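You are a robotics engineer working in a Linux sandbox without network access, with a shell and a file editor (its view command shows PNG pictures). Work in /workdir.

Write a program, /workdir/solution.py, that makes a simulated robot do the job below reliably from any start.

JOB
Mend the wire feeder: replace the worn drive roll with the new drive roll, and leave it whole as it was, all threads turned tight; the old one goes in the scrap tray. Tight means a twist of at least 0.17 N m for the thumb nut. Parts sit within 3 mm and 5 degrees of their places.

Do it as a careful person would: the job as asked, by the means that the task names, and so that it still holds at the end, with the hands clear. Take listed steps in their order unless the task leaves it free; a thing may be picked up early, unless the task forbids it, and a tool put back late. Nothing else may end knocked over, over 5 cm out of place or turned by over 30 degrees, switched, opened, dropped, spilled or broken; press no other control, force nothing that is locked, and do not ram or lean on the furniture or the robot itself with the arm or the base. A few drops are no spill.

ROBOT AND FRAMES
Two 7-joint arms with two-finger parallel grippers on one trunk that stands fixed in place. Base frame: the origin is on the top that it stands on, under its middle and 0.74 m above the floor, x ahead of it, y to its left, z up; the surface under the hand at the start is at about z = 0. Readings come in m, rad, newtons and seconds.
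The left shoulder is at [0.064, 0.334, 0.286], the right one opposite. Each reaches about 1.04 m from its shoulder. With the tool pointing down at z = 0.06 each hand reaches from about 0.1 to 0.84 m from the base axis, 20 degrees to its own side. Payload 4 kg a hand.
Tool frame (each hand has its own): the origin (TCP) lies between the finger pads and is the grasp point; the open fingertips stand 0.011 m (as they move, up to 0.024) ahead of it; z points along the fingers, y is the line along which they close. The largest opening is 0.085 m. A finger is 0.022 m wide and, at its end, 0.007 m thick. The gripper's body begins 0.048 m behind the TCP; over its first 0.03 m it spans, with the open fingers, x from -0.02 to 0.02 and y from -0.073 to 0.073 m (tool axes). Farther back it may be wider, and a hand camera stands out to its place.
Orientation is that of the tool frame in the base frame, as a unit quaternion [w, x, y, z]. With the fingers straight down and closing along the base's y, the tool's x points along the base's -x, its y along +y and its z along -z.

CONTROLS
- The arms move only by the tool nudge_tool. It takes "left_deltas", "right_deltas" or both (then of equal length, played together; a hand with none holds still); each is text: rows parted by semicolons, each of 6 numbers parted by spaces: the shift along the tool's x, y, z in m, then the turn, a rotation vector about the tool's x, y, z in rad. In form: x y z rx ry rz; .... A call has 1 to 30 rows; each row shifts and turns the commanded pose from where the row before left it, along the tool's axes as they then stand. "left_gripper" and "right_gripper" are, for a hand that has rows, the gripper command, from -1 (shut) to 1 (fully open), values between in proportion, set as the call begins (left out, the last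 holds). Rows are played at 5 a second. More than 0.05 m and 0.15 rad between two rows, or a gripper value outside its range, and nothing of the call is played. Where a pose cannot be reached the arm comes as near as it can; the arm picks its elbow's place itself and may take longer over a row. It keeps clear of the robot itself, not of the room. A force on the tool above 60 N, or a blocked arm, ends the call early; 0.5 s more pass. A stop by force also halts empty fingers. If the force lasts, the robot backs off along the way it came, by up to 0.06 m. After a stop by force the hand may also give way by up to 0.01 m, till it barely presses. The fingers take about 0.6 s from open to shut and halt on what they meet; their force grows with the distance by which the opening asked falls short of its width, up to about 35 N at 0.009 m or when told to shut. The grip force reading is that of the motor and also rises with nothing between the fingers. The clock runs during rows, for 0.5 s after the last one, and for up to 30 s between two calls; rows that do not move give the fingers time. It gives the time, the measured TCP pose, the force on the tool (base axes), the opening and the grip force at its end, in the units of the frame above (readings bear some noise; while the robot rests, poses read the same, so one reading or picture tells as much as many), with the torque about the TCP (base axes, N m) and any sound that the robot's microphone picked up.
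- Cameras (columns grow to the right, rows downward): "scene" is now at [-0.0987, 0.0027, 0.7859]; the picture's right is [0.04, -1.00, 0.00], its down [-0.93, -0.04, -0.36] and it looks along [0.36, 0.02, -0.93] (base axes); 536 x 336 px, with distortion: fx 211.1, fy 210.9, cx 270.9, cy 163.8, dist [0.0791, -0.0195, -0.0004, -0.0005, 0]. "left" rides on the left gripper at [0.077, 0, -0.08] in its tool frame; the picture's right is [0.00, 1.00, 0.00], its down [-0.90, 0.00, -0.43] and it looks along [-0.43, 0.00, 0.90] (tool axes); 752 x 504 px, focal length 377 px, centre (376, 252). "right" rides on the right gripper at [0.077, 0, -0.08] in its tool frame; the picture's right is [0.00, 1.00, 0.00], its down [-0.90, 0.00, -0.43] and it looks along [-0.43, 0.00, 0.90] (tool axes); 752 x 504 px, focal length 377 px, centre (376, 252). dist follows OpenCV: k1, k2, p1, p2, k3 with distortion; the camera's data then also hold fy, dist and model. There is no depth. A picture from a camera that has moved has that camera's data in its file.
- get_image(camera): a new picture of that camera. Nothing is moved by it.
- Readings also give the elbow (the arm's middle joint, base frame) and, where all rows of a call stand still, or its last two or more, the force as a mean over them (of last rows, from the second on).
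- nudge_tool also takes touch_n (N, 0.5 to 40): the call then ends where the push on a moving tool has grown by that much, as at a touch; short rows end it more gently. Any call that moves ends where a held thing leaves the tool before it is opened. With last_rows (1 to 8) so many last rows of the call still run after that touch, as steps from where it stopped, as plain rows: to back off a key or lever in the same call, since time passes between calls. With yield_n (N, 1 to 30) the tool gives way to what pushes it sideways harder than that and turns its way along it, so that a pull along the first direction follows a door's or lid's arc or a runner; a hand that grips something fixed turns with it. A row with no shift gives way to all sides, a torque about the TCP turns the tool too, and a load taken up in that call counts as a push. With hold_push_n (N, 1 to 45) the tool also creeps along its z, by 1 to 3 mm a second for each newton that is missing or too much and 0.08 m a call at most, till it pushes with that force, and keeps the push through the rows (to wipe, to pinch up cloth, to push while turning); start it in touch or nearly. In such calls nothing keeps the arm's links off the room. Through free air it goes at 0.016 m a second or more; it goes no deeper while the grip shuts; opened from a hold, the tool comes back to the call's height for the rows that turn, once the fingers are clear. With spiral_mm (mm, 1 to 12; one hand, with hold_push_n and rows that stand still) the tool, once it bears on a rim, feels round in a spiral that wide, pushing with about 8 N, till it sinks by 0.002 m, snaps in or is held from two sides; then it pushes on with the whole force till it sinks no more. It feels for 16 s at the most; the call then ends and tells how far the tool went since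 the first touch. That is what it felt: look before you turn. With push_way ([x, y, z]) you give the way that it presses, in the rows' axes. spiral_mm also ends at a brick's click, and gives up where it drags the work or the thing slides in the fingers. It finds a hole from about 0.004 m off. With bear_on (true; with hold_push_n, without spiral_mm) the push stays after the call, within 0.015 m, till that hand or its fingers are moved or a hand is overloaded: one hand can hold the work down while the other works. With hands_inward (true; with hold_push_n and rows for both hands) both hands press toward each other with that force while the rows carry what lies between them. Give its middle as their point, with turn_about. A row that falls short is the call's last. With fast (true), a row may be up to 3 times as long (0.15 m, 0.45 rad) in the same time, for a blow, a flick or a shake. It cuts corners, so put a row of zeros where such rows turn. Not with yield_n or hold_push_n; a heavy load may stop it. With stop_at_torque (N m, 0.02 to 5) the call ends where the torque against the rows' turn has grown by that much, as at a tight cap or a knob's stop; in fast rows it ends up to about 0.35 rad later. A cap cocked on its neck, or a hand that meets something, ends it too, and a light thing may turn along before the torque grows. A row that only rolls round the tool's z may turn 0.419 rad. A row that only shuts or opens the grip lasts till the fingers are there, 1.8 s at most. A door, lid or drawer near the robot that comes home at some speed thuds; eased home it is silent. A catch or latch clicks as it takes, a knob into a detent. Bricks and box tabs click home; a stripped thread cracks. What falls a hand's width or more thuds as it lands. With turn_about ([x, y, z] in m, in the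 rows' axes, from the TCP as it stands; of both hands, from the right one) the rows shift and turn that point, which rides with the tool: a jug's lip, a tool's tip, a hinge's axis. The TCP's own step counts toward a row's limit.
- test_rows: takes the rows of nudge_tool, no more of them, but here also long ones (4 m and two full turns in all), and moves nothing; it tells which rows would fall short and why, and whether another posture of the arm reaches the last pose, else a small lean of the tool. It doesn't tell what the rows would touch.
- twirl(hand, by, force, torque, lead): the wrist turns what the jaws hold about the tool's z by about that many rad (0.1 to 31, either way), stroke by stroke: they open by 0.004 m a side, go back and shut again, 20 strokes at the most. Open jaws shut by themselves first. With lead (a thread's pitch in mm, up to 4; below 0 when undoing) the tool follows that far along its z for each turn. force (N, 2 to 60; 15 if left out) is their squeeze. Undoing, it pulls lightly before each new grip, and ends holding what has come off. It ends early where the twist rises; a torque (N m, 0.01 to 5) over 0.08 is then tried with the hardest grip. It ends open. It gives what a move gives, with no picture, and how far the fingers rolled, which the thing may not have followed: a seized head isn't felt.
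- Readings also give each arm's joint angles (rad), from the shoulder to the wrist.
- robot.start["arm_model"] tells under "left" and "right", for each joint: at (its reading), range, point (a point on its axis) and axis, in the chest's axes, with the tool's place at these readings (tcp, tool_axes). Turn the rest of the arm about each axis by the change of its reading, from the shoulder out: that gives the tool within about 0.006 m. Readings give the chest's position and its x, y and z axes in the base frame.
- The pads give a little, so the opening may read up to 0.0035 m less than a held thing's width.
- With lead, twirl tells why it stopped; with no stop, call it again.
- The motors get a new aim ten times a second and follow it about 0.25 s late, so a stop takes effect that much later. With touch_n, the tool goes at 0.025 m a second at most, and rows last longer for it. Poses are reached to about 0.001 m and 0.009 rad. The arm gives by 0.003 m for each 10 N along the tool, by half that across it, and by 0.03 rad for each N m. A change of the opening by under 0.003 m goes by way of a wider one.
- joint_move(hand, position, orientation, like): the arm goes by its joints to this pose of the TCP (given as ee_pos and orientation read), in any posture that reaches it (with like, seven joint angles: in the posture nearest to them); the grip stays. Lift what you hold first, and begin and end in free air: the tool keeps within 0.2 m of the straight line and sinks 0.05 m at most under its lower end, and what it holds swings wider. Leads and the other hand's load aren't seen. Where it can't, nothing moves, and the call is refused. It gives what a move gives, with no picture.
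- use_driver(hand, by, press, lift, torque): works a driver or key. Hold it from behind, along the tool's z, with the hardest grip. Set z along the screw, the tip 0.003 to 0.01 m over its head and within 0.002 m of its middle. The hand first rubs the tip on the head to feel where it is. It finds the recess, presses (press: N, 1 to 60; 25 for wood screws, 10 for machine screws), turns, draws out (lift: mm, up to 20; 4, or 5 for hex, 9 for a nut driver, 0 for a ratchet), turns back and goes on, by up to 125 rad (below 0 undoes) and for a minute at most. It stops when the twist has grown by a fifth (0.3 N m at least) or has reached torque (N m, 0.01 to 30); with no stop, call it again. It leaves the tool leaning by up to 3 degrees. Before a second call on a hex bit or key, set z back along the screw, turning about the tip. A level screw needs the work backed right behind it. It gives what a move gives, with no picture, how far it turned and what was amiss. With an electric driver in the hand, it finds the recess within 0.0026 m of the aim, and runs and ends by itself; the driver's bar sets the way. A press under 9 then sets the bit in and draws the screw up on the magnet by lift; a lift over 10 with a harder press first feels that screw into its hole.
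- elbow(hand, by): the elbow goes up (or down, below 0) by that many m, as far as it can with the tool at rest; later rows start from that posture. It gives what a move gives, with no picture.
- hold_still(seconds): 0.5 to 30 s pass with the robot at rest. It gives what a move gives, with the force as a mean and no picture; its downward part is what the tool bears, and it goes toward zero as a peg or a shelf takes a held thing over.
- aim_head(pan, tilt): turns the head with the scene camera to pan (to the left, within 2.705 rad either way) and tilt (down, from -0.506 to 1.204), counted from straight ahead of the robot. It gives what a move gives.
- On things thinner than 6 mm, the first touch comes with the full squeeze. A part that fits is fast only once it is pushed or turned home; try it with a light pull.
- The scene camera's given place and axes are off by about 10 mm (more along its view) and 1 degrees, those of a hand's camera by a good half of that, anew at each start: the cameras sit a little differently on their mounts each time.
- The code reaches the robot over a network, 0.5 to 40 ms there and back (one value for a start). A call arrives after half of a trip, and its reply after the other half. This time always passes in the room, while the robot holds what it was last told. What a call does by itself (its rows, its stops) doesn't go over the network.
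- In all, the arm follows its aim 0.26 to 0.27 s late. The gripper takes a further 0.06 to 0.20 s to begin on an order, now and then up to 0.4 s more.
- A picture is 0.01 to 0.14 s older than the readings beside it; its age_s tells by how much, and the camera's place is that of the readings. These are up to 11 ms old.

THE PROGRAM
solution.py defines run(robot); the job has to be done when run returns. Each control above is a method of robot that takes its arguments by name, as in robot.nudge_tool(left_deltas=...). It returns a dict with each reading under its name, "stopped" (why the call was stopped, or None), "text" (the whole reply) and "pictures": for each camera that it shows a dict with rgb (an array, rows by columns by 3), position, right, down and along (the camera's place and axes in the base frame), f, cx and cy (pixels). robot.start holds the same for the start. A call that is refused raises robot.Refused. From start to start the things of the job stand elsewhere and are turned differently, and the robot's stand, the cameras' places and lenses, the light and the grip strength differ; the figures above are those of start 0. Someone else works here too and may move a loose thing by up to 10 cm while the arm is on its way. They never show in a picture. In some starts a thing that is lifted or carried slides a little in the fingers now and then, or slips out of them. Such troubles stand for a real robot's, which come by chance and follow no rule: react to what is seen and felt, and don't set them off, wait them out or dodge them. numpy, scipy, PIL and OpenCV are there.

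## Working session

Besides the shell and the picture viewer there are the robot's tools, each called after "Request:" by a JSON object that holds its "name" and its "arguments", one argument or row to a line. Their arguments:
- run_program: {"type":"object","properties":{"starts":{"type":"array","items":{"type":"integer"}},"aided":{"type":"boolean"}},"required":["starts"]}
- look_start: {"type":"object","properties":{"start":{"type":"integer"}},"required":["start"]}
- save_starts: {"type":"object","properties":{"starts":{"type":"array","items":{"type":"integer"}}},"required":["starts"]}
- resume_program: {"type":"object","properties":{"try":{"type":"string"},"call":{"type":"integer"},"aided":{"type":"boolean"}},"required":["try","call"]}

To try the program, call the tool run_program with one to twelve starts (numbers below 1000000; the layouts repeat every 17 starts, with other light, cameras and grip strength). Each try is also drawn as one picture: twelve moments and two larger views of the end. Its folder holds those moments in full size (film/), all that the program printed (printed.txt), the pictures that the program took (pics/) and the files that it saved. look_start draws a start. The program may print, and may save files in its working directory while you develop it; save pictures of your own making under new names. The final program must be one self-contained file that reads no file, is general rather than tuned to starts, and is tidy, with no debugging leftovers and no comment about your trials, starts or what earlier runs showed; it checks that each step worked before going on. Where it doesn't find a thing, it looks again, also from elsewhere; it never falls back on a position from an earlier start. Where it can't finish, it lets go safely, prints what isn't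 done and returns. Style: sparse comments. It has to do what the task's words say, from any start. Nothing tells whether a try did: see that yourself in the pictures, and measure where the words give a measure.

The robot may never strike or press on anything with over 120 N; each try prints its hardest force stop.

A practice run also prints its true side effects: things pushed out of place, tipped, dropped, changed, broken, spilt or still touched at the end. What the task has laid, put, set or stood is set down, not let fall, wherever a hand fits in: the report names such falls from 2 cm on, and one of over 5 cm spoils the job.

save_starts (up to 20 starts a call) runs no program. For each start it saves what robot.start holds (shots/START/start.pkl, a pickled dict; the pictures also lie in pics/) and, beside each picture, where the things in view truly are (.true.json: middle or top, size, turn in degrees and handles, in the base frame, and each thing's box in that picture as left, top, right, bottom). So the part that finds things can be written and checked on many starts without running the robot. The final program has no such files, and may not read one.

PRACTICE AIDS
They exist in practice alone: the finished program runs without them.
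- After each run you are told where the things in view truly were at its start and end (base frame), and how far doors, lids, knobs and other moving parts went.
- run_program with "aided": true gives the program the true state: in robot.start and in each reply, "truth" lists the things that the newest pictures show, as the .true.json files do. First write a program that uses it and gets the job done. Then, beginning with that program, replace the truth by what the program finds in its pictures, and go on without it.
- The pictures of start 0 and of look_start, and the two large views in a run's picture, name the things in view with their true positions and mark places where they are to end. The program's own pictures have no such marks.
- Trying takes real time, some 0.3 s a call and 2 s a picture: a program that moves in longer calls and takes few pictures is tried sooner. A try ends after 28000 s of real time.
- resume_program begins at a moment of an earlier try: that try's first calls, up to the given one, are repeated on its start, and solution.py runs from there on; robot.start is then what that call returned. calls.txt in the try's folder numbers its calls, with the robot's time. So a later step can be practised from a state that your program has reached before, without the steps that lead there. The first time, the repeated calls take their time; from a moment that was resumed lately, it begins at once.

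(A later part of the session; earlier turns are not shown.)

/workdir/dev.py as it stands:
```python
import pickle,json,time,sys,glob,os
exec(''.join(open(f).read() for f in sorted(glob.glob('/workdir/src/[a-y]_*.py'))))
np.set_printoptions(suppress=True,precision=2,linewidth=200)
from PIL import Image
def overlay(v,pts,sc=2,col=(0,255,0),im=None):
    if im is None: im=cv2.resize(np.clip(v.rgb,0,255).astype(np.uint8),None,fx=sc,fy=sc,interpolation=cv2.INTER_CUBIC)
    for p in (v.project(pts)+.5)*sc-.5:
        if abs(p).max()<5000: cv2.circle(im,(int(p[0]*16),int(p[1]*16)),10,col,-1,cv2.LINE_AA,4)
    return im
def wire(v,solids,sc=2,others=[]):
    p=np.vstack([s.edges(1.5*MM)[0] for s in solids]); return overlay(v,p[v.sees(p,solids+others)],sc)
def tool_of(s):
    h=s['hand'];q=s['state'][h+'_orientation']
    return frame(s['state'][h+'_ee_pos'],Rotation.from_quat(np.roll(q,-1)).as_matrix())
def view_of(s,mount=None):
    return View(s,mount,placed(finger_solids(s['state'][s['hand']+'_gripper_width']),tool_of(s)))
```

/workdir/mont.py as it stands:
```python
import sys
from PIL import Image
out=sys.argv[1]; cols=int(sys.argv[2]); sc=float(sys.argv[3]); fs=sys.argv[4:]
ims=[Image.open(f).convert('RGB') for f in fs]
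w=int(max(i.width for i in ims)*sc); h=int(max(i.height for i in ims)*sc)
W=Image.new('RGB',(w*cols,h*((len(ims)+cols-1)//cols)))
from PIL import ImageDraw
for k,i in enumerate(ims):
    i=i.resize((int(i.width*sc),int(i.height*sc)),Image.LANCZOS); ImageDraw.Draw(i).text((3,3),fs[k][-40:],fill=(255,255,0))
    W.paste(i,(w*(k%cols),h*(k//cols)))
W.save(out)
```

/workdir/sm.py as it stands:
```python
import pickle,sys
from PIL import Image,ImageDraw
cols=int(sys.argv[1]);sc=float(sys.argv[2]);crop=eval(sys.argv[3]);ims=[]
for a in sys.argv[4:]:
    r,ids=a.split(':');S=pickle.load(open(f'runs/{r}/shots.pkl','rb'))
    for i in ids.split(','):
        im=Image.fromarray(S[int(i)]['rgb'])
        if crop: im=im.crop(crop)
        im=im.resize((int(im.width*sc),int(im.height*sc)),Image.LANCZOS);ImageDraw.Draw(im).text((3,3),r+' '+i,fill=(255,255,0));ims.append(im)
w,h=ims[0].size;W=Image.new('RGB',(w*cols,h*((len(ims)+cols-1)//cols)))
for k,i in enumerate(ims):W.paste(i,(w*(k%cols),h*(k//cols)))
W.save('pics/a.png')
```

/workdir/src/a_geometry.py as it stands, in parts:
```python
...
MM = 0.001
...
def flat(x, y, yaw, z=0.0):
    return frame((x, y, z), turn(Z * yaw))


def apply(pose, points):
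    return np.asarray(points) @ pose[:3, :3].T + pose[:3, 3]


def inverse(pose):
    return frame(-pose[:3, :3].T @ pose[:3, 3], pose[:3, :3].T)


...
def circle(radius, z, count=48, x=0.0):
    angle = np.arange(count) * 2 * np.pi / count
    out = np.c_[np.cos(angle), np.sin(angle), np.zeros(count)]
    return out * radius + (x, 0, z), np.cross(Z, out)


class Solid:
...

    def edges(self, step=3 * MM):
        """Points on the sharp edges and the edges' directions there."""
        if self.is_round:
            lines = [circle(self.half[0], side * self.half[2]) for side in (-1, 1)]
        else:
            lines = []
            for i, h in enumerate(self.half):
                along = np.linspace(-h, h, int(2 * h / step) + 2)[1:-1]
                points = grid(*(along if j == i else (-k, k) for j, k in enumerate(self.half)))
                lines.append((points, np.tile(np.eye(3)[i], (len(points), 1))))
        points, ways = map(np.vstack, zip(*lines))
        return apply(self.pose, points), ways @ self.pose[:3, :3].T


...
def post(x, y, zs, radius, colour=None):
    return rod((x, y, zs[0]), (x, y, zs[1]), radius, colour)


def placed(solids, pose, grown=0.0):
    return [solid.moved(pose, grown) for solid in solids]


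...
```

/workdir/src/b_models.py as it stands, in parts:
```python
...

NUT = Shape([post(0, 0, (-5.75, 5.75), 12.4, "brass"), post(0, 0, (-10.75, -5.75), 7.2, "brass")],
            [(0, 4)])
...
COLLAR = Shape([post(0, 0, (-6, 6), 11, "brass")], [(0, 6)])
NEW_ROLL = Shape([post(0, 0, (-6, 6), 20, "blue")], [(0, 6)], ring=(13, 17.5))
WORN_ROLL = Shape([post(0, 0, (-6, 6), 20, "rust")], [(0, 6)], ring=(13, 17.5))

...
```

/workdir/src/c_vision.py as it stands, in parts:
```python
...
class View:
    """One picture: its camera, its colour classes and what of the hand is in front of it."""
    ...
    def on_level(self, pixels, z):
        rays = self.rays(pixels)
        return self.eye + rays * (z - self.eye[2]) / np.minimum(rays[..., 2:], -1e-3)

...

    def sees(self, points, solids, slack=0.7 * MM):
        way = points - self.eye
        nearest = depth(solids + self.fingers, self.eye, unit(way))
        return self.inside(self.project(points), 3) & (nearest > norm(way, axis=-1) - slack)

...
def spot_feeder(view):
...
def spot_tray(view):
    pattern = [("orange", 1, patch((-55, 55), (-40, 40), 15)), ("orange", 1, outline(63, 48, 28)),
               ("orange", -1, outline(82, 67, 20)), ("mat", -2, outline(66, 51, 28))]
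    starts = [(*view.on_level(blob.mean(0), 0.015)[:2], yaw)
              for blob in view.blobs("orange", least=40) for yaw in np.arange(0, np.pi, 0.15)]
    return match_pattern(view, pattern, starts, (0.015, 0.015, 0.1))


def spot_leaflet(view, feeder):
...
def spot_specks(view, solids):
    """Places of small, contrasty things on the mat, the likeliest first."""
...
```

View /workdir/pics/a.png

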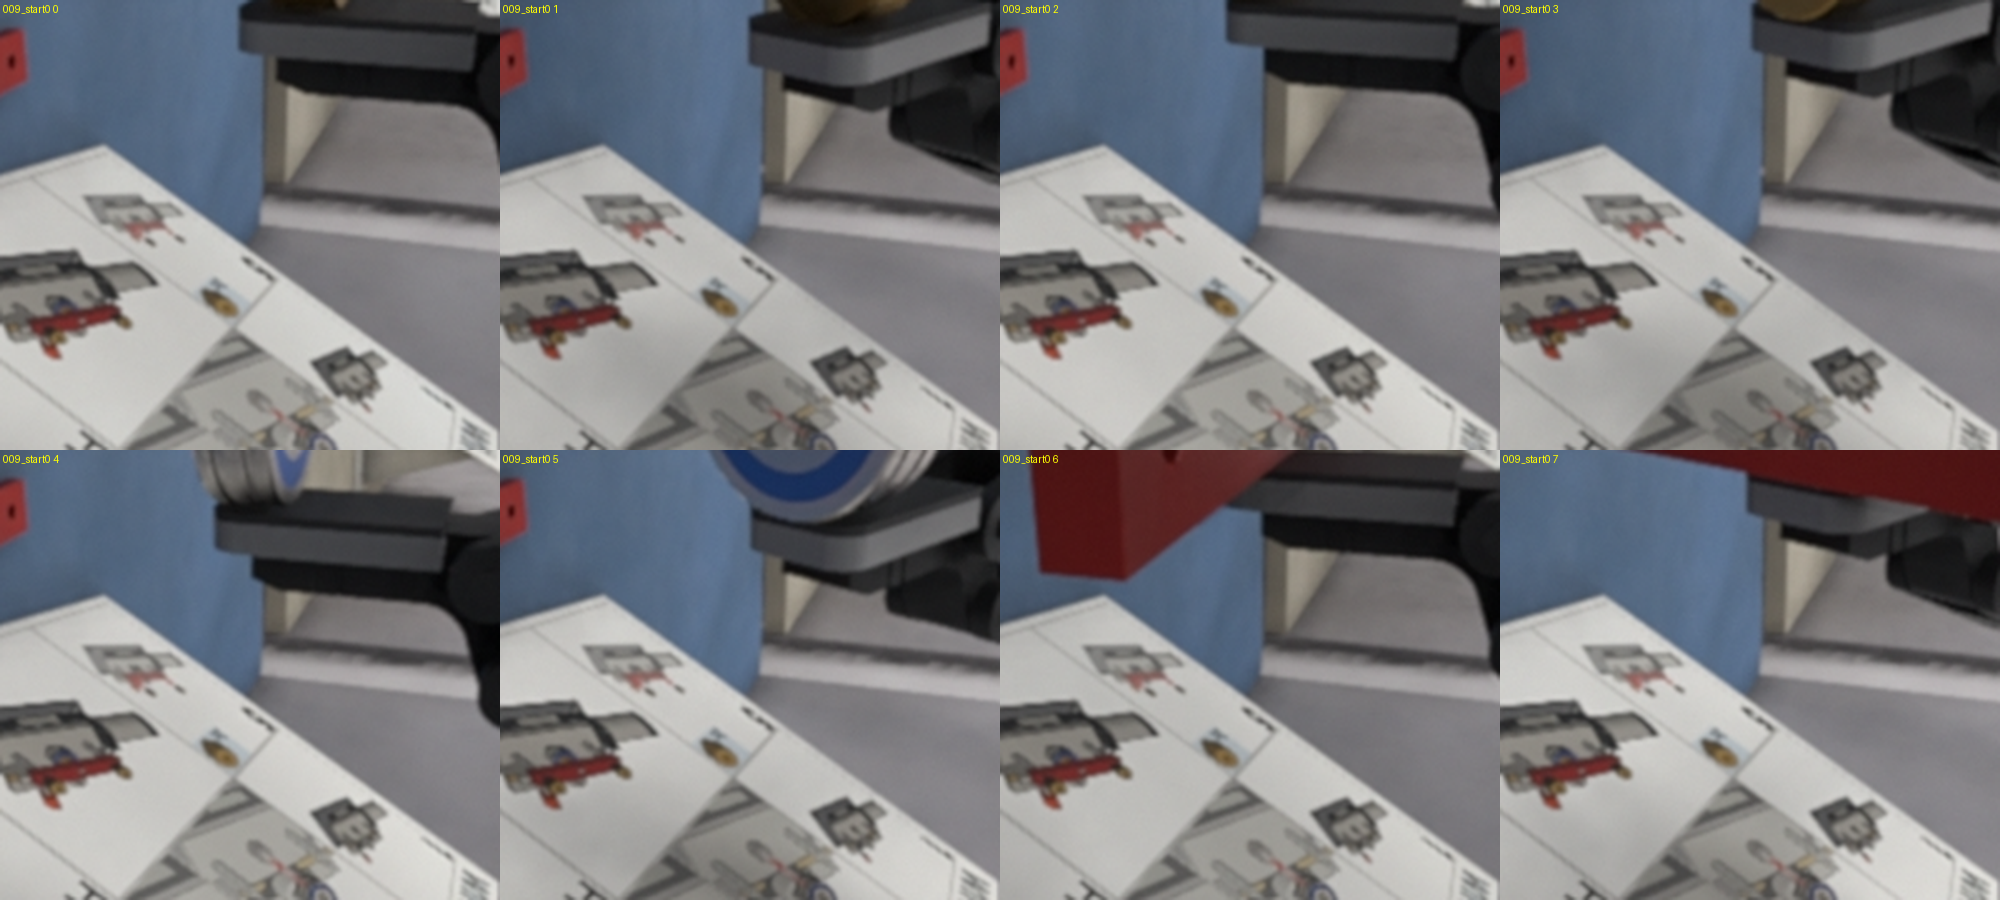

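```bash
cd /workdir && python3 - <<'EOF'
s=open('src/a_geometry.py').read()
s=s.replace('''    def edges(self, step=3 * MM):
        """Points on the sharp edges and the edges' directions there."""
        if self.is_round:
            lines = [circle(self.half[0], side * self.half[2]) for side in (-1, 1)]''','''    def edges(self, step=3 * MM, bevel=0.6 * MM):
        """Points on the edges and the edges' directions there."""
        if self.is_round:
            lines = [circle(self.half[0], side * (self.half[2] - bevel)) for side in (-1, 1)]''')
open('src/a_geometry.py','w').write(s)
s=open('src/b_models.py').read()
s=s.replace('ring=(13, 17.5)','ring=(12.5, 17)').replace('"blue")], [(0, 6)]','"blue")], [(0, 5.8)]').replace('"rust")], [(0, 6)]','"rust")], [(0, 5.5)]')
s=s.replace('post(0, 0, (-5.75, 5.75), 12.4, "brass"), post(0, 0, (-10.75, -5.75), 7.2, "brass")','post(0, 0, (-5.6, 5.6), 12.35, "brass"), post(0, 0, (-11.1, -5.6), 7.2, "brass")')
open('src/b_models.py','w').write(s)
s=open('src/c_vision.py').read()
s=s.replace('slack=0.7 * MM','slack=1.1 * MM')
open('src/c_vision.py','w').write(s)
EOF
sed -i 's/\.08725/.0876/g' t_cal.py; python3 t_cal.py; python3 t_fit.py 007_start15 007_start0 | grep -E "held|new|worn" | cut -c1-110; python3 sm.py 4 2.5 "(300,10,500,190)" 009_start0:0,1,2,3,4,5,6,7
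```

```text
[  76.92    0.32  -79.23 -348.95 -349.39 1543.19] [0.4  0.34 0.17 1.01 1.2  0.79] [0.83 1.06 0.43 2.3  2.85 1.66]
1.0 [-1.08 -7.84  0.  ]
[-0.33  4.14  1.95] [-1.63 -0.38  0.05] [-0.44 -0.43  0.  ]
0.7617032527923584 0.8313359964491789 [-0.91  3.95  2.68] [-1.19  2.66  3.61] feeder err [-0.49 -0.35  0.  ] 6.995595341595056
[  76.86   -0.46  -78.89 -349.75 -349.11 1542.21] [0.57 0.41 0.18 1.37 1.4  0.86] [1.08 1.6  0.36 3.04 3.62 1.88]
1.0 [ 2.78 -0.69  0.  ]
[ 2.03  0.09 -0.15] [2.27 2.48 0.32] [0.21 0.58 0.  ]
0.771594762802124 0.8289765175011077 [ 1.33  1.33 -0.11] [10.28  5.93  4.95] feeder err [0.27 0.63 0.  ] 1.6307621844679163
6 held nut 0.90 [ 1.14 -0.87 -0.58] inhand [ 0.1   1.1  15.93] true [ 1.02 -0.01 15.36] tilt 0.1/0
7 held nut 0.89 [ 0.6   0.63 -0.08] inhand [ 0.6  -0.69 15.33] true [ 0.62  0.19 15.25] tilt 1.6/0
11 held nut 0.60 [ 0.64 -4.7  -2.65] inhand [-5.6   0.7  28.58] true [-0.88  0.18 25.95] tilt 17.0/6
12 held nut 0.00 [ -7.37 -38.67   9.39] inhand [-1.05 -0.01 16.47] true [-23.23 -32.47  26.04] tilt 0.5/0
16 held bridge 0.94 [ 0.54  0.61 -1.09] inhand [-1.44 -0.45 20.5 ] true [-1.4   0.36 19.41] tilt 0.2/1
17 held bridge 0.94 [ 0.72  0.28 -0.52] inhand [-1.21 -0.58 19.62] true [-1.52  0.13 19.1 ] tilt 0.2/1
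22 held collar 0.00 [-0.7  -0.03 80.83] inhand [-0.06  0.15 17.87] true [-0.27 -0.2  98.7 ] tilt 0.2/0
26 worn on 0.85 [0.36 0.09 0.  ] 
27 worn on 0.89 [0.57 0.35 0.  ] 
28 held worn 0.86 [ 0.94  0.   -0.72] inhand [-1.47 -0.47 17.43] true [-0.8  0.2 16.7] tilt 0.0/1
37 mat new drive  0.89 [ 0.35 -0.07  0.  ] 
38 mat new drive  0.89 [ 0.46 -0.07  0.  ] 
39 held new drive 0.88 [ 1.02 -0.09  0.18] inhand [-1.25 -0.06 17.63] true [-0.59  0.72 17.8 ] tilt 0.0/0
40 held new drive 0.90 [ 1.21  0.63 -0.19] inhand [-1.46 -0.56 17.79] true [-0.16 -0.15 17.6 ] tilt 0.2/0
6 held nut 0.90 [-0.43  0.4  -0.12] inhand [ 0.03 -0.17 15.68] true [ 0.03  0.41 15.55] tilt 0.6/0
7 held nut 0.90 [-0.37  0.48 -0.23] inhand [-0.18  1.01 15.08] true [ 0.3   0.64 14.85] tilt 0.9/0
11 held nut 0.91 [-0.62 -0.83 -1.27] inhand [-0.63 -0.47 27.13] true [ 0.4  -0.6  25.85] tilt 1.3/3
12 held nut 0.91 [-0.41 -0.45  0.3 ] inhand [ 0.42  0.62 25.44] true [-0.04  0.21 25.75] tilt 1.6/2
16 held bridge 0.94 [-0.51  0.78 -0.76] inhand [-0.51  0.6  21.76] true [ 0.27  0.09 21.  ] tilt 0.2/1
17 held bridge 0.97 [-0.34  0.49 -0.69] inhand [-0.59  0.41 21.69] true [-0.1   0.06 21.  ] tilt 0.2/1
22 held collar 0.94 [ 1.2   1.17 -2.17] inhand [-0.05  0.77 20.67] true [ 1.14 -0.4  18.5 ] tilt 1.3/0
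23 held collar 0.89 [-0.07  0.49 -0.72] inhand [-0.06  0.5  19.01] true [ 0.43  0.42 18.3 ] tilt 0.5/0
26 worn on 0.88 [-0.44  0.74  0.  ] 
27 worn on 0.90 [-0.45  0.89  0.  ] 
28 held worn 0.89 [-0.36  0.1  -0.1 ] inhand [-0.74  0.61 16.  ] true [-1.1   0.5  15.91] tilt 0.1/0
37 mat new drive  0.85 [-0.7   0.63  0.  ] 
38 mat new drive  0.90 [-0.71  0.98  0.  ] 
39 held new drive 0.90 [-0.51  0.75 -0.5 ] inhand [ 0.18  0.41 18.  ] true [-0.33 -0.33 17.5 ] tilt 0.3/0
40 held new drive 0.93 [ 0.04  0.77 -0.04] inhand [ 0.52  0.71 17.84] true [ 0.56 -0.06 17.8 ] tilt 0.2/0
44 held spacer co 0.89 [-0.81  2.1  -2.74] inhand [-3.07  0.62 20.75] true [-0.97 -0.17 18.  ] tilt 1.7/0
45 held spacer co 0.90 [ 1.09  0.76 -1.48] inhand [-1.8   0.7  19.99] true [-0.7  -0.04 18.5 ] tilt 3.4/0
49 held bearing b 0.96 [-0.39  0.66 -0.64] inhand [-1.16  0.6  20.74] true [-0.5  0.2 20.1] tilt 0.2/0
50 held bearing b 0.92 [-0.51  0.71 -1.01] inhand [-1.21  0.62 20.91] true [-0.5  0.1 19.9] tilt 0.2/0
54 held thumb nut 0.91 [-0.45  0.38 -0.35] inhand [-0.93  0.35 15.4 ] true [-0.56 -0.1  15.05] tilt 0.9/1
55 held nut 0.91 [ 0.35  0.62 -0.35] inhand [-0.22 -0.28 15.3 ] true [-0.87  0.02 14.95] tilt 0.4/1
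60 held thumb nut 0.89 [-0.85  0.78 -0.46] inhand [ 0.42  0.7  17.11] true [ 1.2  -0.14 16.65] tilt 1.1/0
61 held nut 0.86 [-0.74 -0.04 -0.52] inhand [ 0.82 -0.44 16.77] true [ 1.44 -0.04 16.25] tilt 0.8/0
```

View /workdir/pics/a.png

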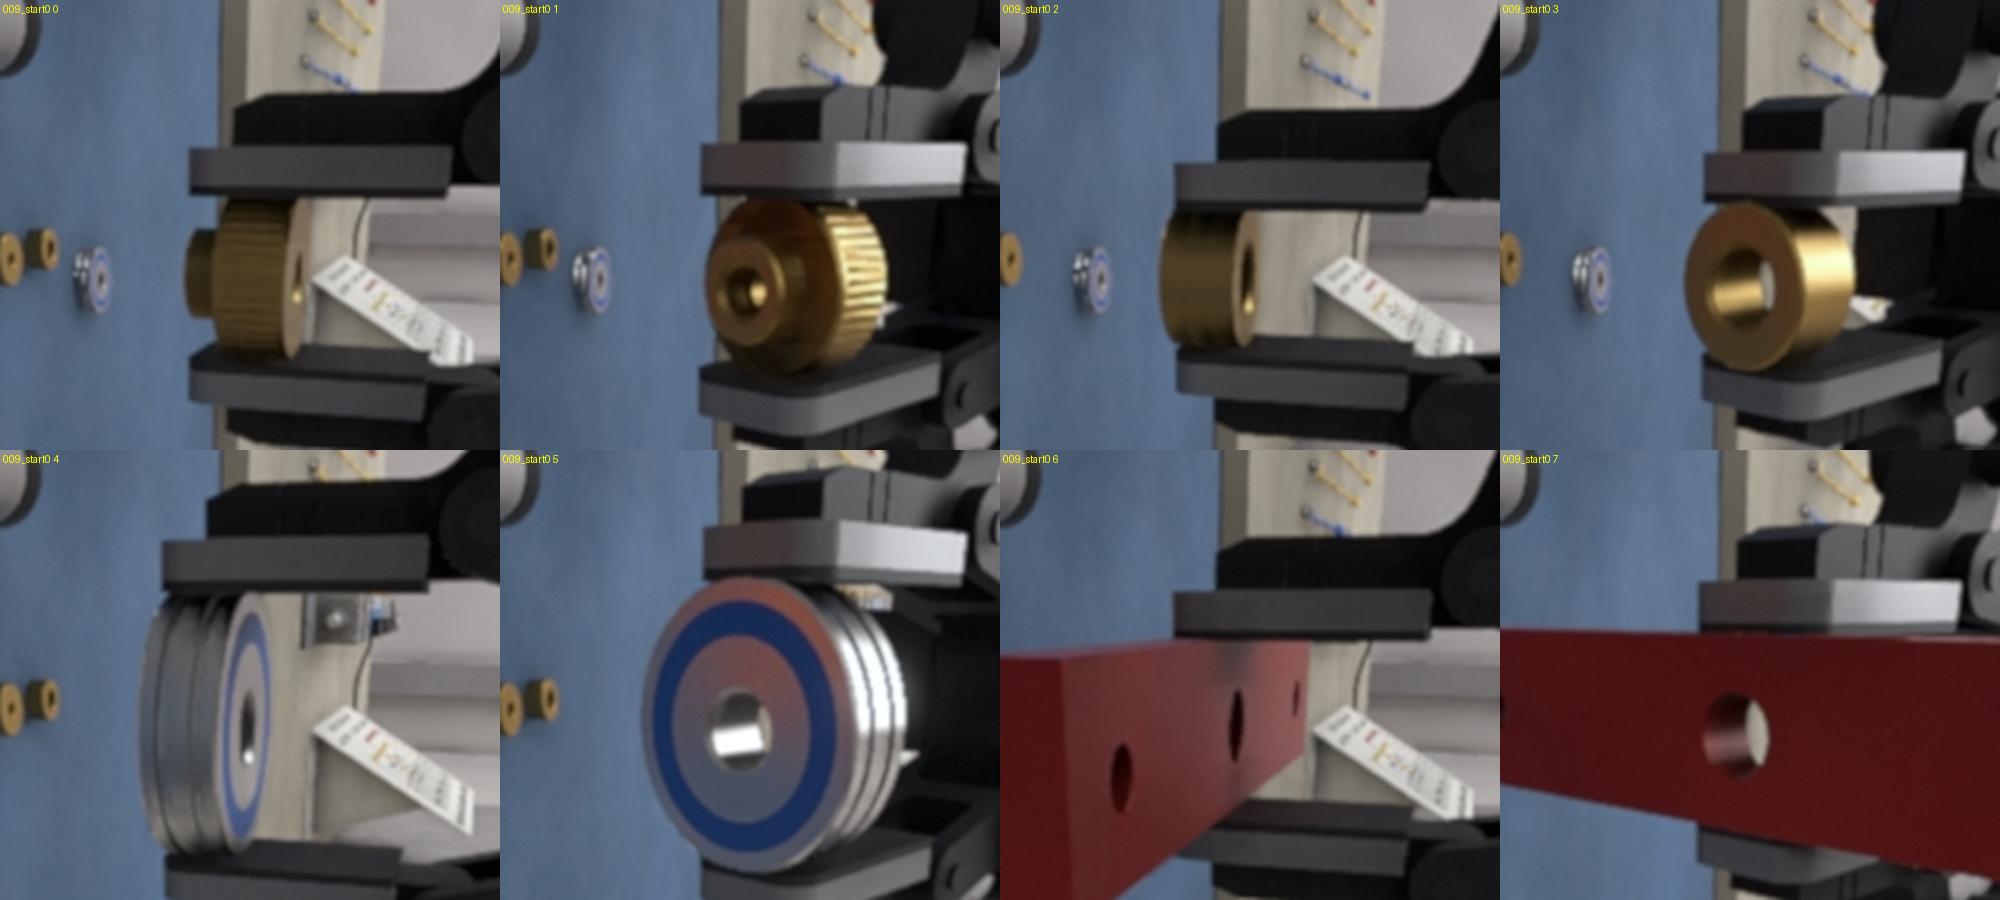

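```bash
cd /workdir && cat > t_lay.py <<'EOF'
from dev import *
for s in range(37):
    st=pickle.load(open(f'shots/{s}/start.pkl','rb')); v=View(st['pictures']['scene'])
    T={t['name']:t for c in('left','right','scene') for t in json.load(open(f'shots/{s}/pics/000_{c}.true.json'))['things']}
    if s==0: print(st['arm_model']['left'],st['arm_model']['right']['joints'][6] if 'joints' in st['arm_model']['right'] else '',[k for k in st])
    F=flat(*T['bearing bridge']['centre'][:2],np.radians(T['bearing bridge']['yaw']))
    f,a=spot_feeder(v);t,b=spot_tray(v);l,c=spot_leaflet(v,f)
    roll=np.array(T['new drive roll']['centre']) if 'new drive roll' in T else np.full(3,np.nan)
    P=np.vstack([apply(F,[(-.055,0,0),(.055,0,0)]),T['scrap tray']['centre'],roll])
    m=ndimage.binary_opening(v.masks['mat'],iterations=2);q=apply(inverse(f),v.on_level(np.argwhere(m)[:,::-1],0))
    sp=spot_specks(v,placed(FEEDER,f,.01)+placed(TRAY,t,.01)+placed(LEAFLET,l,.01)+ROBOT)+F[:3,3]-f[:3,3]
    d=norm(sp-roll,axis=1)
    print(s,'L',norm(P[:,:2]-(.06,.33),axis=1),'R',norm(P[:,:2]-(.06,-.33),axis=1),'u',np.percentile(q[:,0],(.3,99.7)),'v',np.percentile(q[:,1],(.3,99.7)),'speck',d.argmin(),len(d),'%.3f'%d.min(),np.round(st['left_ee_pos'],2),np.round(st['right_ee_pos'],2),st['left_joint angles'][6],st['right_joint angles'][6])
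EOF
python3 t_lay.py; python3 mont.py pics/a.png 4 0.9 $(for i in 1 2 3 4 5 6 7 8 9 10 11 12 13 14 15 16; do echo shots/$i/pics/000_scene.png; done)
```

```text
{'at': [0.81402, 0.65031, 0.07051, 0.68993, -0.04381, 1.80223, 2.37365], 'range': [[-3.05433, 3.05433], [-2.19911, 2.19911], [-3.05433, 3.05433], [0.03491, 2.53073], [-3.05433, 3.05433], [-2.04204, 2.04204], [-3.05433, 3.05433]], 'point': [[0.06, 0.33, -0.1283], [0.0639, 0.3337, 0.0], [0.156, 0.2455, 0.1675], [0.239, 0.1482, 0.3346], [0.3806, 0.0027, 0.3822], [0.4546, -0.0691, 0.4065], [0.4545, -0.0692, 0.2391]], 'axis': [[0.0, 0.0, -1.0], [0.7271, 0.6865, 0.0], [0.4156, -0.4402, 0.7959], [0.6868, 0.7256, 0.0427], [0.7001, -0.6761, 0.2295], [0.6947, 0.7193, 0.0], [0.0001, 0.0, -1.0]], 'slides': [False, False, False, False, False, False, False], 'tcp': [0.4545, -0.0692, 0.097], 'tool_axes': [[-1.0, 0.0, -0.0001], [0.0, 1.0, 0.0], [0.0001, 0.0, -1.0]]}  ['stopped', 'text', 'clock', 'left_ee_pos', 'left_orientation', 'left_wrist_force', 'left_moment', 'left_gripper_width', 'left_grip_force', 'left_joint angles', 'left_elbow', 'right_ee_pos', 'right_orientation', 'right_wrist_force', 'right_moment', 'right_gripper_width', 'right_grip_force', 'right_joint angles', 'right_elbow', 'chest position', 'chest axes', 'head pan, tilt', 'pictures', 'arm_model']
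0 L [0.45 0.56 0.76 0.3 ] R [0.28 0.2  0.18 0.59] u [-0.69  0.69] v [-0.39  0.45] speck 0 34 0.005 [ 0.45 -0.07  0.38] [ 0.4  -0.51  0.33] 2.374 -2.532
1 L [0.42 0.52 0.72 0.18] R [0.32 0.31 0.39 0.48] u [-0.7  0.7] v [-0.39  0.45] speck 2 35 0.009 [0.37 0.07 0.32] [ 0.37 -0.27  0.37] 2.372 2.313Traceback (most recent call last):
  File "/workdir/t_lay.py", line 13, in <module>
    print(s,'L',norm(P[:,:2]-(.06,.33),axis=1),'R',norm(P[:,:2]-(.06,-.33),axis=1),'u',np.percentile(q[:,0],(.3,99.7)),'v',np.percentile(q[:,1],(.3,99.7)),'speck',d.argmin(),len(d),'%.3f'%d.min(),np.round(st['left_ee_pos'],2),np.round(st['right_ee_pos'],2),st['left_joint angles'][6],st['right_joint angles'][6])
                                                                                                                                                                   ~~~~~~~~^^
ValueError: attempt to get argmin of an empty sequence
```

View /workdir/pics/a.png

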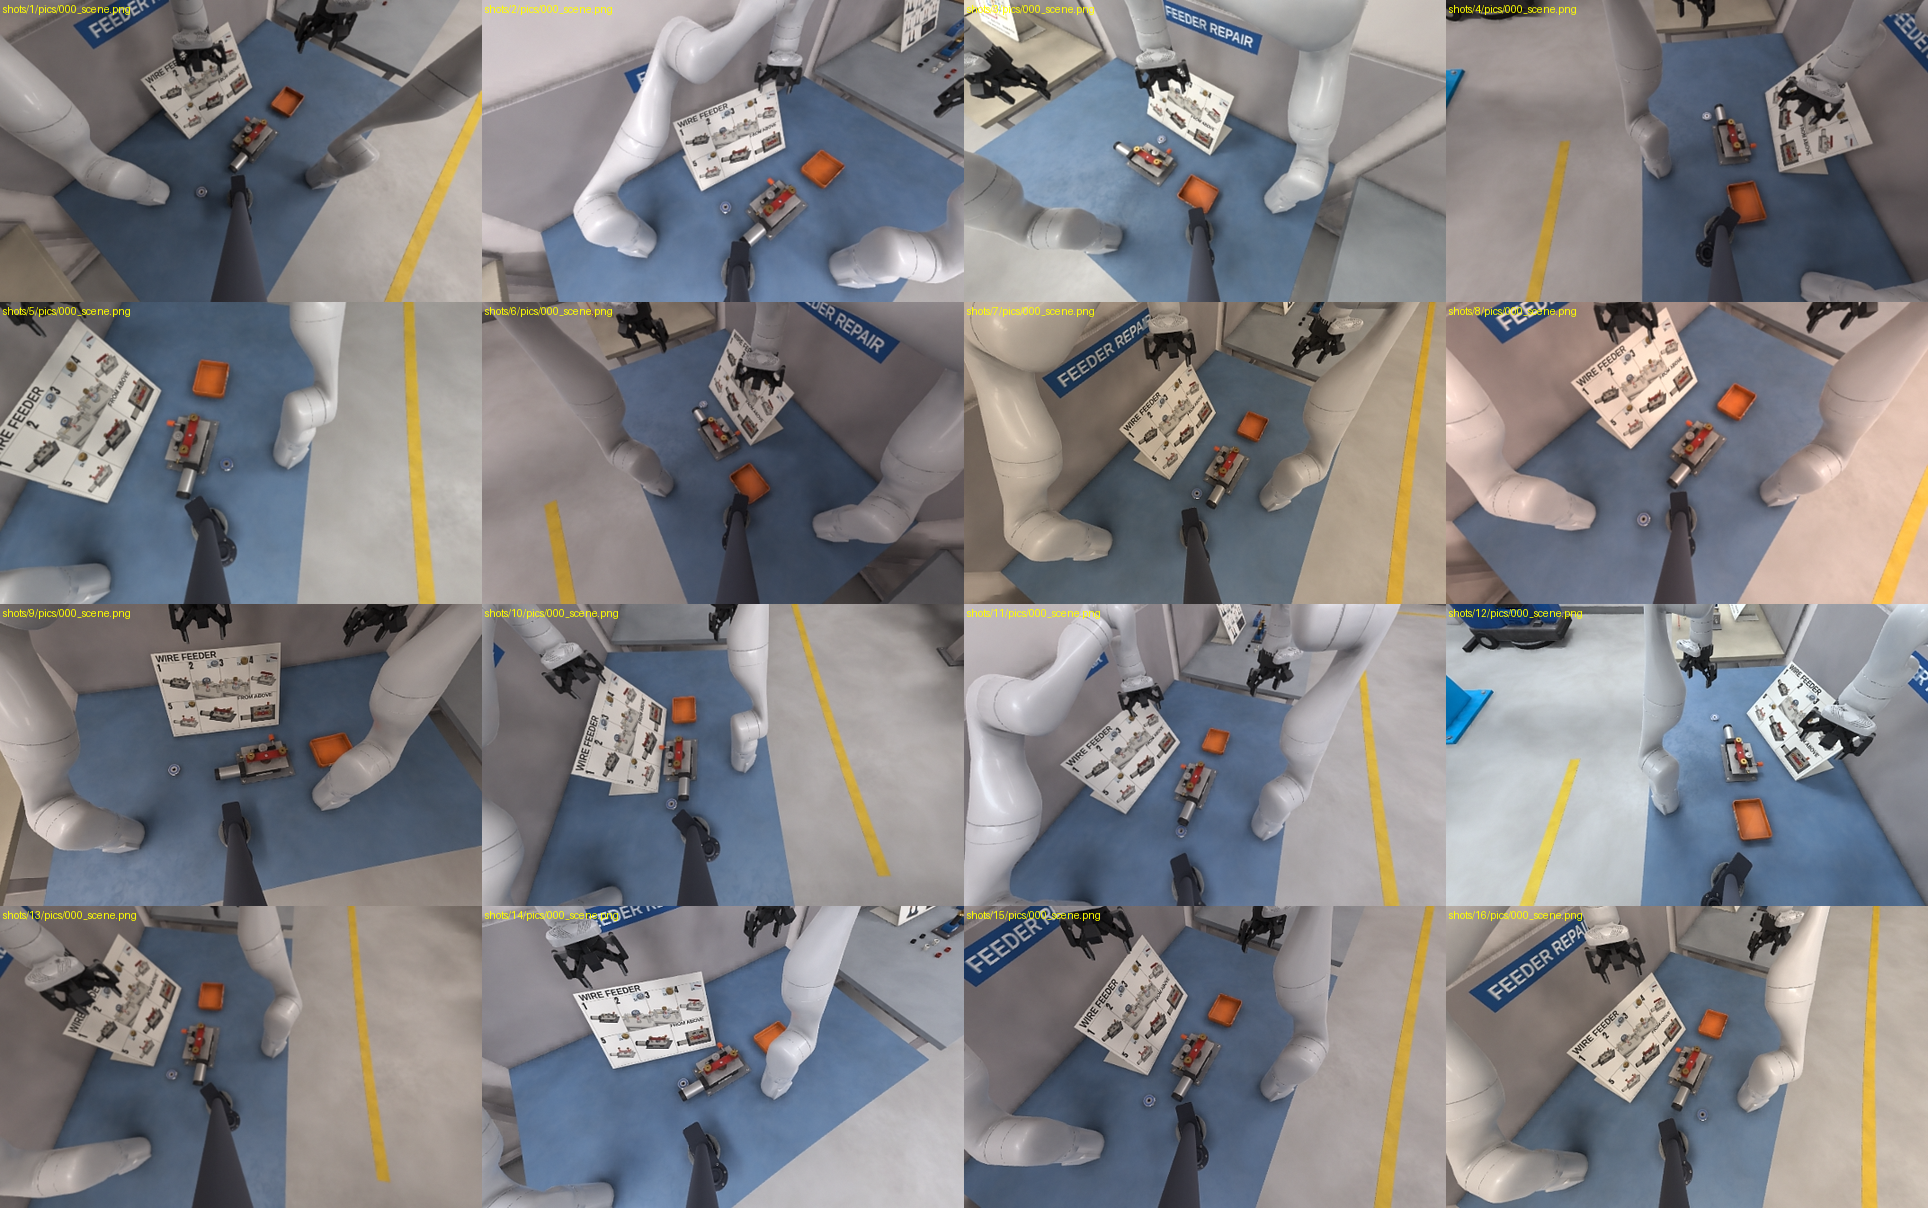

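```bash
cd /workdir && sed -i 's/+placed(LEAFLET,l,.01)+ROBOT)/+placed(LEAFLET,l,.01)+ROBOT[:1])/; /if s==0: print/d' t_lay.py && python3 t_lay.py | awk 'NR<=17{print} NR>17{sub(/L.*u /,"u "); sub(/\] \[ ?[0-9.-]+ +[0-9.-]+ +[0-9.-]+ *\].*/,""); print}' | cut -c1-190
```

```text
0 L [0.45 0.56 0.76 0.3 ] R [0.28 0.2  0.18 0.59] u [-0.69  0.69] v [-0.39  0.45] speck 0 34 0.005 [ 0.45 -0.07  0.38] [ 0.4  -0.51  0.33] 2.374 -2.532
1 L [0.42 0.52 0.72 0.18] R [0.32 0.31 0.39 0.48] u [-0.7  0.7] v [-0.39  0.45] speck 2 35 0.009 [0.37 0.07 0.32] [ 0.37 -0.27  0.37] 2.372 2.313
2 L [0.44 0.54 0.73 0.3 ] R [0.27 0.26 0.35 0.42] u [-0.7   0.73] v [-0.39  0.47] speck 1 34 0.010 [ 0.54 -0.07  0.3 ] [ 0.39 -0.51  0.37] 2.454 -2.546
3 L [0.34 0.31 0.36 0.45] R [0.62 0.51 0.32 0.59] u [-0.68  0.68] v [-0.38  1.07] speck 1 24 0.008 [0.42 0.41 0.37] [0.38 0.02 0.38] -2.834 2.313
4 L [0.34 0.31 0.36 0.32] R [0.62 0.51 0.32 0.73] u [-0.73  0.57] v [-0.38  0.48] speck 0 28 0.008 [0.43 0.46 0.38] [0.38 0.02 0.3 ] -2.709 2.307
5 L [0.42 0.52 0.72 0.48] R [0.32 0.31 0.39 0.2 ] u [-0.47  0.69] v [-0.39  0.46] speck 3 30 0.005 [0.54 0.03 0.33] [ 0.46 -0.6   0.28] 2.525 -2.34
6 L [0.34 0.31 0.36 0.45] R [0.62 0.51 0.32 0.76] u [-0.67  0.69] v [-0.38  0.46] speck 0 26 0.004 [0.44 0.41 0.35] [0.38 0.03 0.31] -2.801 2.325
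7 L [0.51 0.6  0.79 0.38] R [0.21 0.23 0.35 0.3 ] u [-0.69  0.68] v [-0.37  1.02] speck 0 34 0.013 [ 0.46 -0.04  0.38] [ 0.42 -0.52  0.34] 2.386 -2.436
8 L [0.42 0.52 0.72 0.21] R [0.32 0.31 0.39 0.46] u [-0.7   0.68] v [-0.38  0.45] speck 0 37 0.004 [0.45 0.08 0.35] [ 0.43 -0.46  0.35] 2.438 -2.517
9 L [0.45 0.56 0.76 0.25] R [0.28 0.2  0.18 0.55] u [-0.69  0.67] v [-0.38  0.44] speck 0 41 0.005 [ 0.46 -0.01  0.37] [ 0.42 -0.46  0.32] 2.457 -2.543
10 L [0.48 0.58 0.78 0.35] R [0.26 0.27 0.39 0.34] u [-0.52  0.7 ] v [-0.38  0.45] speck 0 22 0.019 [ 0.54 -0.09  0.3 ] [ 0.42 -0.62  0.28] 2.464 -2.377
11 L [0.51 0.62 0.82 0.38] R [0.31 0.34 0.46 0.32] u [-0.55  0.67] v [-0.38  0.44] speck 1 24 0.005 [ 0.54 -0.06  0.3 ] [ 0.41 -0.48  0.36] 2.461 -2.616
12 L [0.39 0.33 0.32 0.51] R [0.71 0.61 0.41 0.94] u [-0.68  0.52] v [-0.38  0.46] speck 0 25 0.009 [0.43 0.5  0.29] [0.38 0.02 0.34] -2.541 2.314
13 L [0.42 0.52 0.72 0.3 ] R [0.32 0.31 0.39 0.45] u [-0.62  0.71] v [-0.39  0.45] speck 0 30 0.021 [0.37 0.07 0.35] [ 0.51 -0.46  0.31] 2.405 -2.489
14 L [0.5  0.61 0.81 0.42] R [0.24 0.18 0.21 0.34] u [-0.69  0.7 ] v [-0.39  0.44] speck 0 32 0.011 [ 0.46 -0.01  0.38] [ 0.4  -0.48  0.35] 2.517 -2.578
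15 L [0.42 0.52 0.72 0.23] R [0.32 0.31 0.39 0.46] u [-0.71  0.7 ] v [-0.4   0.46] speck 1 31 0.007 [0.45 0.07 0.38] [ 0.48 -0.39  0.28] 2.456 -2.571
16 L [0.48 0.58 0.78 0.46] R [0.26 0.27 0.39 0.2 ] u [-0.71  0.68] v [-0.4   0.48] speck 1 27 0.006 [ 0.46 -0.02  0.37] [ 0.51 -0.55  0.29] 2.428 -2.405
17 u [-0.67  0.68] v [-0.38  0.44] speck 1 40 0.012 [ 0.46 -0.03  0.37
18 u [-0.7  0.7] v [-0.38  0.46] speck 0 28 0.019 [0.46 0.02 0.36
19 u [-0.45  0.7 ] v [-0.39  0.46] speck 1 32 0.007 [ 0.54 -0.03  0.3 
20 u [-0.68  0.68] v [-0.37  0.48] speck 0 31 0.015 [0.47 0.44 0.33
21 u [-0.65  0.69] v [-0.37  0.47] speck 0 33 0.010 [0.43 0.42 0.35
22 u [-0.34  0.67] v [-0.38  0.45] speck 0 21 0.011 [ 0.46 -0.05  0.38
23 u [-0.69  0.68] v [-0.37  0.45] speck 0 29 0.008 [0.42 0.44 0.29
24 u [-0.41  0.71] v [-0.4   0.47] speck 0 26 0.022 [ 0.45 -0.08  0.38
25 u [-0.71  0.68] v [-0.39  0.46] speck 0 30 0.014 [0.45 0.08 0.31
26 u [-0.67  0.7 ] v [-0.38  0.46] speck 1 33 0.007 [ 0.54 -0.05  0.29
27 u [-0.69  0.67] v [-0.38  0.45] speck 0 22 0.005 [ 0.46 -0.05  0.37
28 u [-0.68  0.67] v [-0.38  0.45] speck 5 35 0.010 [0.46 0.   0.38
29 u [-0.69  0.46] v [-0.39  0.45] speck 1 23 0.022 [0.39 0.59 0.33
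30 u [-0.69  0.68] v [-0.38  0.45] speck 0 25 0.012 [0.46 0.03 0.38
31 u [-0.69  0.69] v [-0.39  0.45] speck 2 36 0.011 [ 0.46 -0.03  0.38
32 u [-0.69  0.67] v [-0.39  0.44] speck 1 28 0.021 [0.54 0.08 0.29
33 u [-0.67  0.68] v [-0.38  0.46] speck 2 27 0.004 [ 0.46 -0.03  0.38
34 u [-0.7   0.69] v [-0.39  0.46] speck 1 37 0.005 [ 0.46 -0.05  0.38
35 u [-0.69  0.71] v [-0.38  0.46] speck 0 29 0.004 [0.45 0.09 0.3 
36 u [-0.7   0.71] v [-0.39  0.45] speck 0 30 0.023 [ 0.54 -0.06  0.31
```

```bash
cd /workdir && grep -n "torque" runs/007_start0/printed.txt | cut -c1-60 | head; n=$(grep -n "torque" runs/007_start0/printed.txt | head -1 | cut -d: -f1); sed -n "$((n-8)),$((n+16))p" runs/007_start0/printed.txt | cut -c1-215; ls runs/007_start0; grep -n "twirl\|def \|stop_at" runs/007_start0/*.py | head -30
```

```text
346:577.0 turn p [0.2209, -0.0947, 0.1099] yaw 0.372 F [0.1,
435:714.3 turn p [0.2204, -0.2049, 0.1113] yaw 0.370 F [0.3,
560.0 still p [0.2211, -0.0951, 0.1105] yaw 2.753 F [-0.3, -0.2, 0.5] M [-0.01, 0.0, -0.03] w 0.0327 0.0 q [ 0.62  0.81 -0.97  1.74  0.77  1.02  1.65] {}
564.3 back p [0.2203, -0.094, 0.1099] yaw 0.658 F [0.0, 0.0, -0.5] M [-0.02, -0.02, 0.04] w 0.0327 0.1 q [ 1.31  0.57  0.15  1.77 -0.12  0.8  -1.75] {}
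565.4 still p [0.2206, -0.0944, 0.11] yaw 0.658 F [1.0, -1.2, -0.8] M [-0.01, -0.02, 0.0] w 0.0246 35.2 q [ 1.31  0.57  0.15  1.77 -0.12  0.8  -1.75] {}
569.8 turn p [0.2195, -0.0945, 0.1093] yaw 2.749 F [-4.0, -1.7, -1.1] M [-0.01, 0.03, 0.05] w 0.0246 34.7 q [ 0.62  0.81 -0.97  1.75  0.78  1.02  1.65] {}
    T thumb nut [0.22, -0.095, 0.085] 126.0 0 [0.076, 0.094]
570.7 still p [0.2204, -0.0943, 0.1095] yaw 2.755 F [-0.2, -0.9, -0.6] M [-0.01, 0.03, 0.01] w 0.0327 0.1 q [ 0.62  0.81 -0.97  1.75  0.78  1.02  1.64] {}
575.0 back p [0.2212, -0.0944, 0.1099] yaw 0.671 F [-1.1, -0.5, 0.2] M [0.02, 0.02, 0.01] w 0.0327 0.2 q [ 1.31  0.57  0.16  1.77 -0.12  0.8  -1.77] {}
576.0 still p [0.221, -0.0943, 0.1099] yaw 0.668 F [-0.6, -0.3, 0.6] M [-0.02, 0.03, 0.01] w 0.0245 34.8 q [ 1.31  0.58  0.16  1.77 -0.12  0.8  -1.77] {}
577.0 turn p [0.2209, -0.0947, 0.1099] yaw 0.372 F [0.1, 1.1, 0.5] M [0.01, 0.02, -0.16] w 0.0245 34.7 q [ 1.26  0.57  0.08  1.77 -0.05  0.8  -1.53] {'stopped': 'stopped in row 3 (left hand): the torque grew by the 
    T thumb nut [0.22, -0.095, 0.085] 112.0 0 [0.076, 0.093]
    T thumb nut [0.3, 0.058, 0.009] 13.0 0 [0.0, 0.017]
578.5 still p [0.2208, -0.0947, 0.1098] yaw 0.384 F [0.1, 0.2, -0.7] M [-0.01, 0.01, -0.01] w 0.033 0.0 q [ 1.26  0.57  0.08  1.77 -0.06  0.8  -1.54] {}
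579.6 back p [0.2203, -0.0948, 0.1099] yaw 0.681 F [0.0, -0.5, -0.1] M [-0.01, 0.03, 0.04] w 0.033 0.0 q [ 1.32  0.58  0.16  1.77 -0.12  0.8  -1.78] {}
580.8 still p [0.2209, -0.0943, 0.1099] yaw 0.679 F [-0.4, 2.2, 0.8] M [-0.03, -0.06, -0.04] w 0.0241 35.1 q [ 1.32  0.57  0.16  1.78 -0.12  0.8  -1.78] {}
581.5 tight p [0.2209, -0.0944, 0.1099] yaw 0.635 F [-1.3, 2.4, 0.6] M [0.04, 0.01, 0.14] w 0.0237 34.6 q [ 1.31  0.58  0.15  1.77 -0.11  0.8  -1.74] {}
    T thumb nut [0.22, -0.095, 0.085] 110.0 0 [0.076, 0.093]
582.3 tight p [0.2209, -0.0945, 0.1099] yaw 0.584 F [0.0, 1.4, 2.7] M [0.02, -0.05, 0.17] w 0.0237 34.3 q [ 1.3   0.58  0.14  1.77 -0.1   0.8  -1.7 ] {}
    T thumb nut [0.22, -0.095, 0.085] 108.0 0 [0.076, 0.093]
583.0 tight p [0.2209, -0.0946, 0.1099] yaw 0.537 F [0.4, -0.1, 0.1] M [-0.04, -0.02, 0.21] w 0.0237 35.0 q [ 1.29  0.58  0.12  1.77 -0.09  0.8  -1.66] {}
    T thumb nut [0.22, -0.095, 0.085] 106.0 0 [0.076, 0.093]
583.7 tight p [0.2211, -0.0945, 0.1099] yaw 0.489 F [-0.4, 0.8, 0.2] M [-0.02, -0.03, 0.3] w 0.0237 35.2 q [ 1.28  0.58  0.11  1.77 -0.08  0.8  -1.62] {}
    T thumb nut [0.22, -0.095, 0.085] 104.0 0 [0.076, 0.093]
584.5 tight p [0.2212, -0.0946, 0.1099] yaw 0.441 F [-0.1, 0.0, 1.0] M [0.05, -0.02, 0.25] w 0.0246 34.7 q [ 1.27  0.58  0.1   1.77 -0.07  0.8  -1.58] {}
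    T thumb nut [0.22, -0.095, 0.085] 102.0 0 [0.076, 0.093]
585.2 tight p [0.2212, -0.0946, 0.1099] yaw 0.389 F [1.6, -0.1, -0.8] M [0.02, 0.01, 0.32] w 0.0246 35.4 q [ 1.26  0.58  0.08  1.77 -0.06  0.8  -1.54] {}
calls.txt
film
film.png
mount.pkl
pics
printed.txt
shots.pkl
solution.py
4:def down(yaw):
9:    def __init__(s,robot,hand):
12:    def pose(s):
15:    def rep(s,tag,r=None):
22:    def move(s,p,R=None,step=0.04,w=None,extra=0,turn=0.14,**kw):
41:    def still(s,n=1,w=None,**kw):
46:    def settle(s,p):
52:    def pic(s,tag=''):
57:def tr(r,*names):
60:def run(robot):
77:    def near(name,p):
80:    def park(name,spot,w,zt):
127:    def pick(name,spot,yaw,w,z):
133:    def insert(name,p,yaw,z0,z1):
140:    def leave(name,w):
153:            a.rep('turn',robot.nudge_tool(left_deltas=';'.join(['0 0 %f 0 0 %f'%(0.00067/19,0.22)]*19),stop_at_torque=0.12)); tr(a.last,'nut')
```

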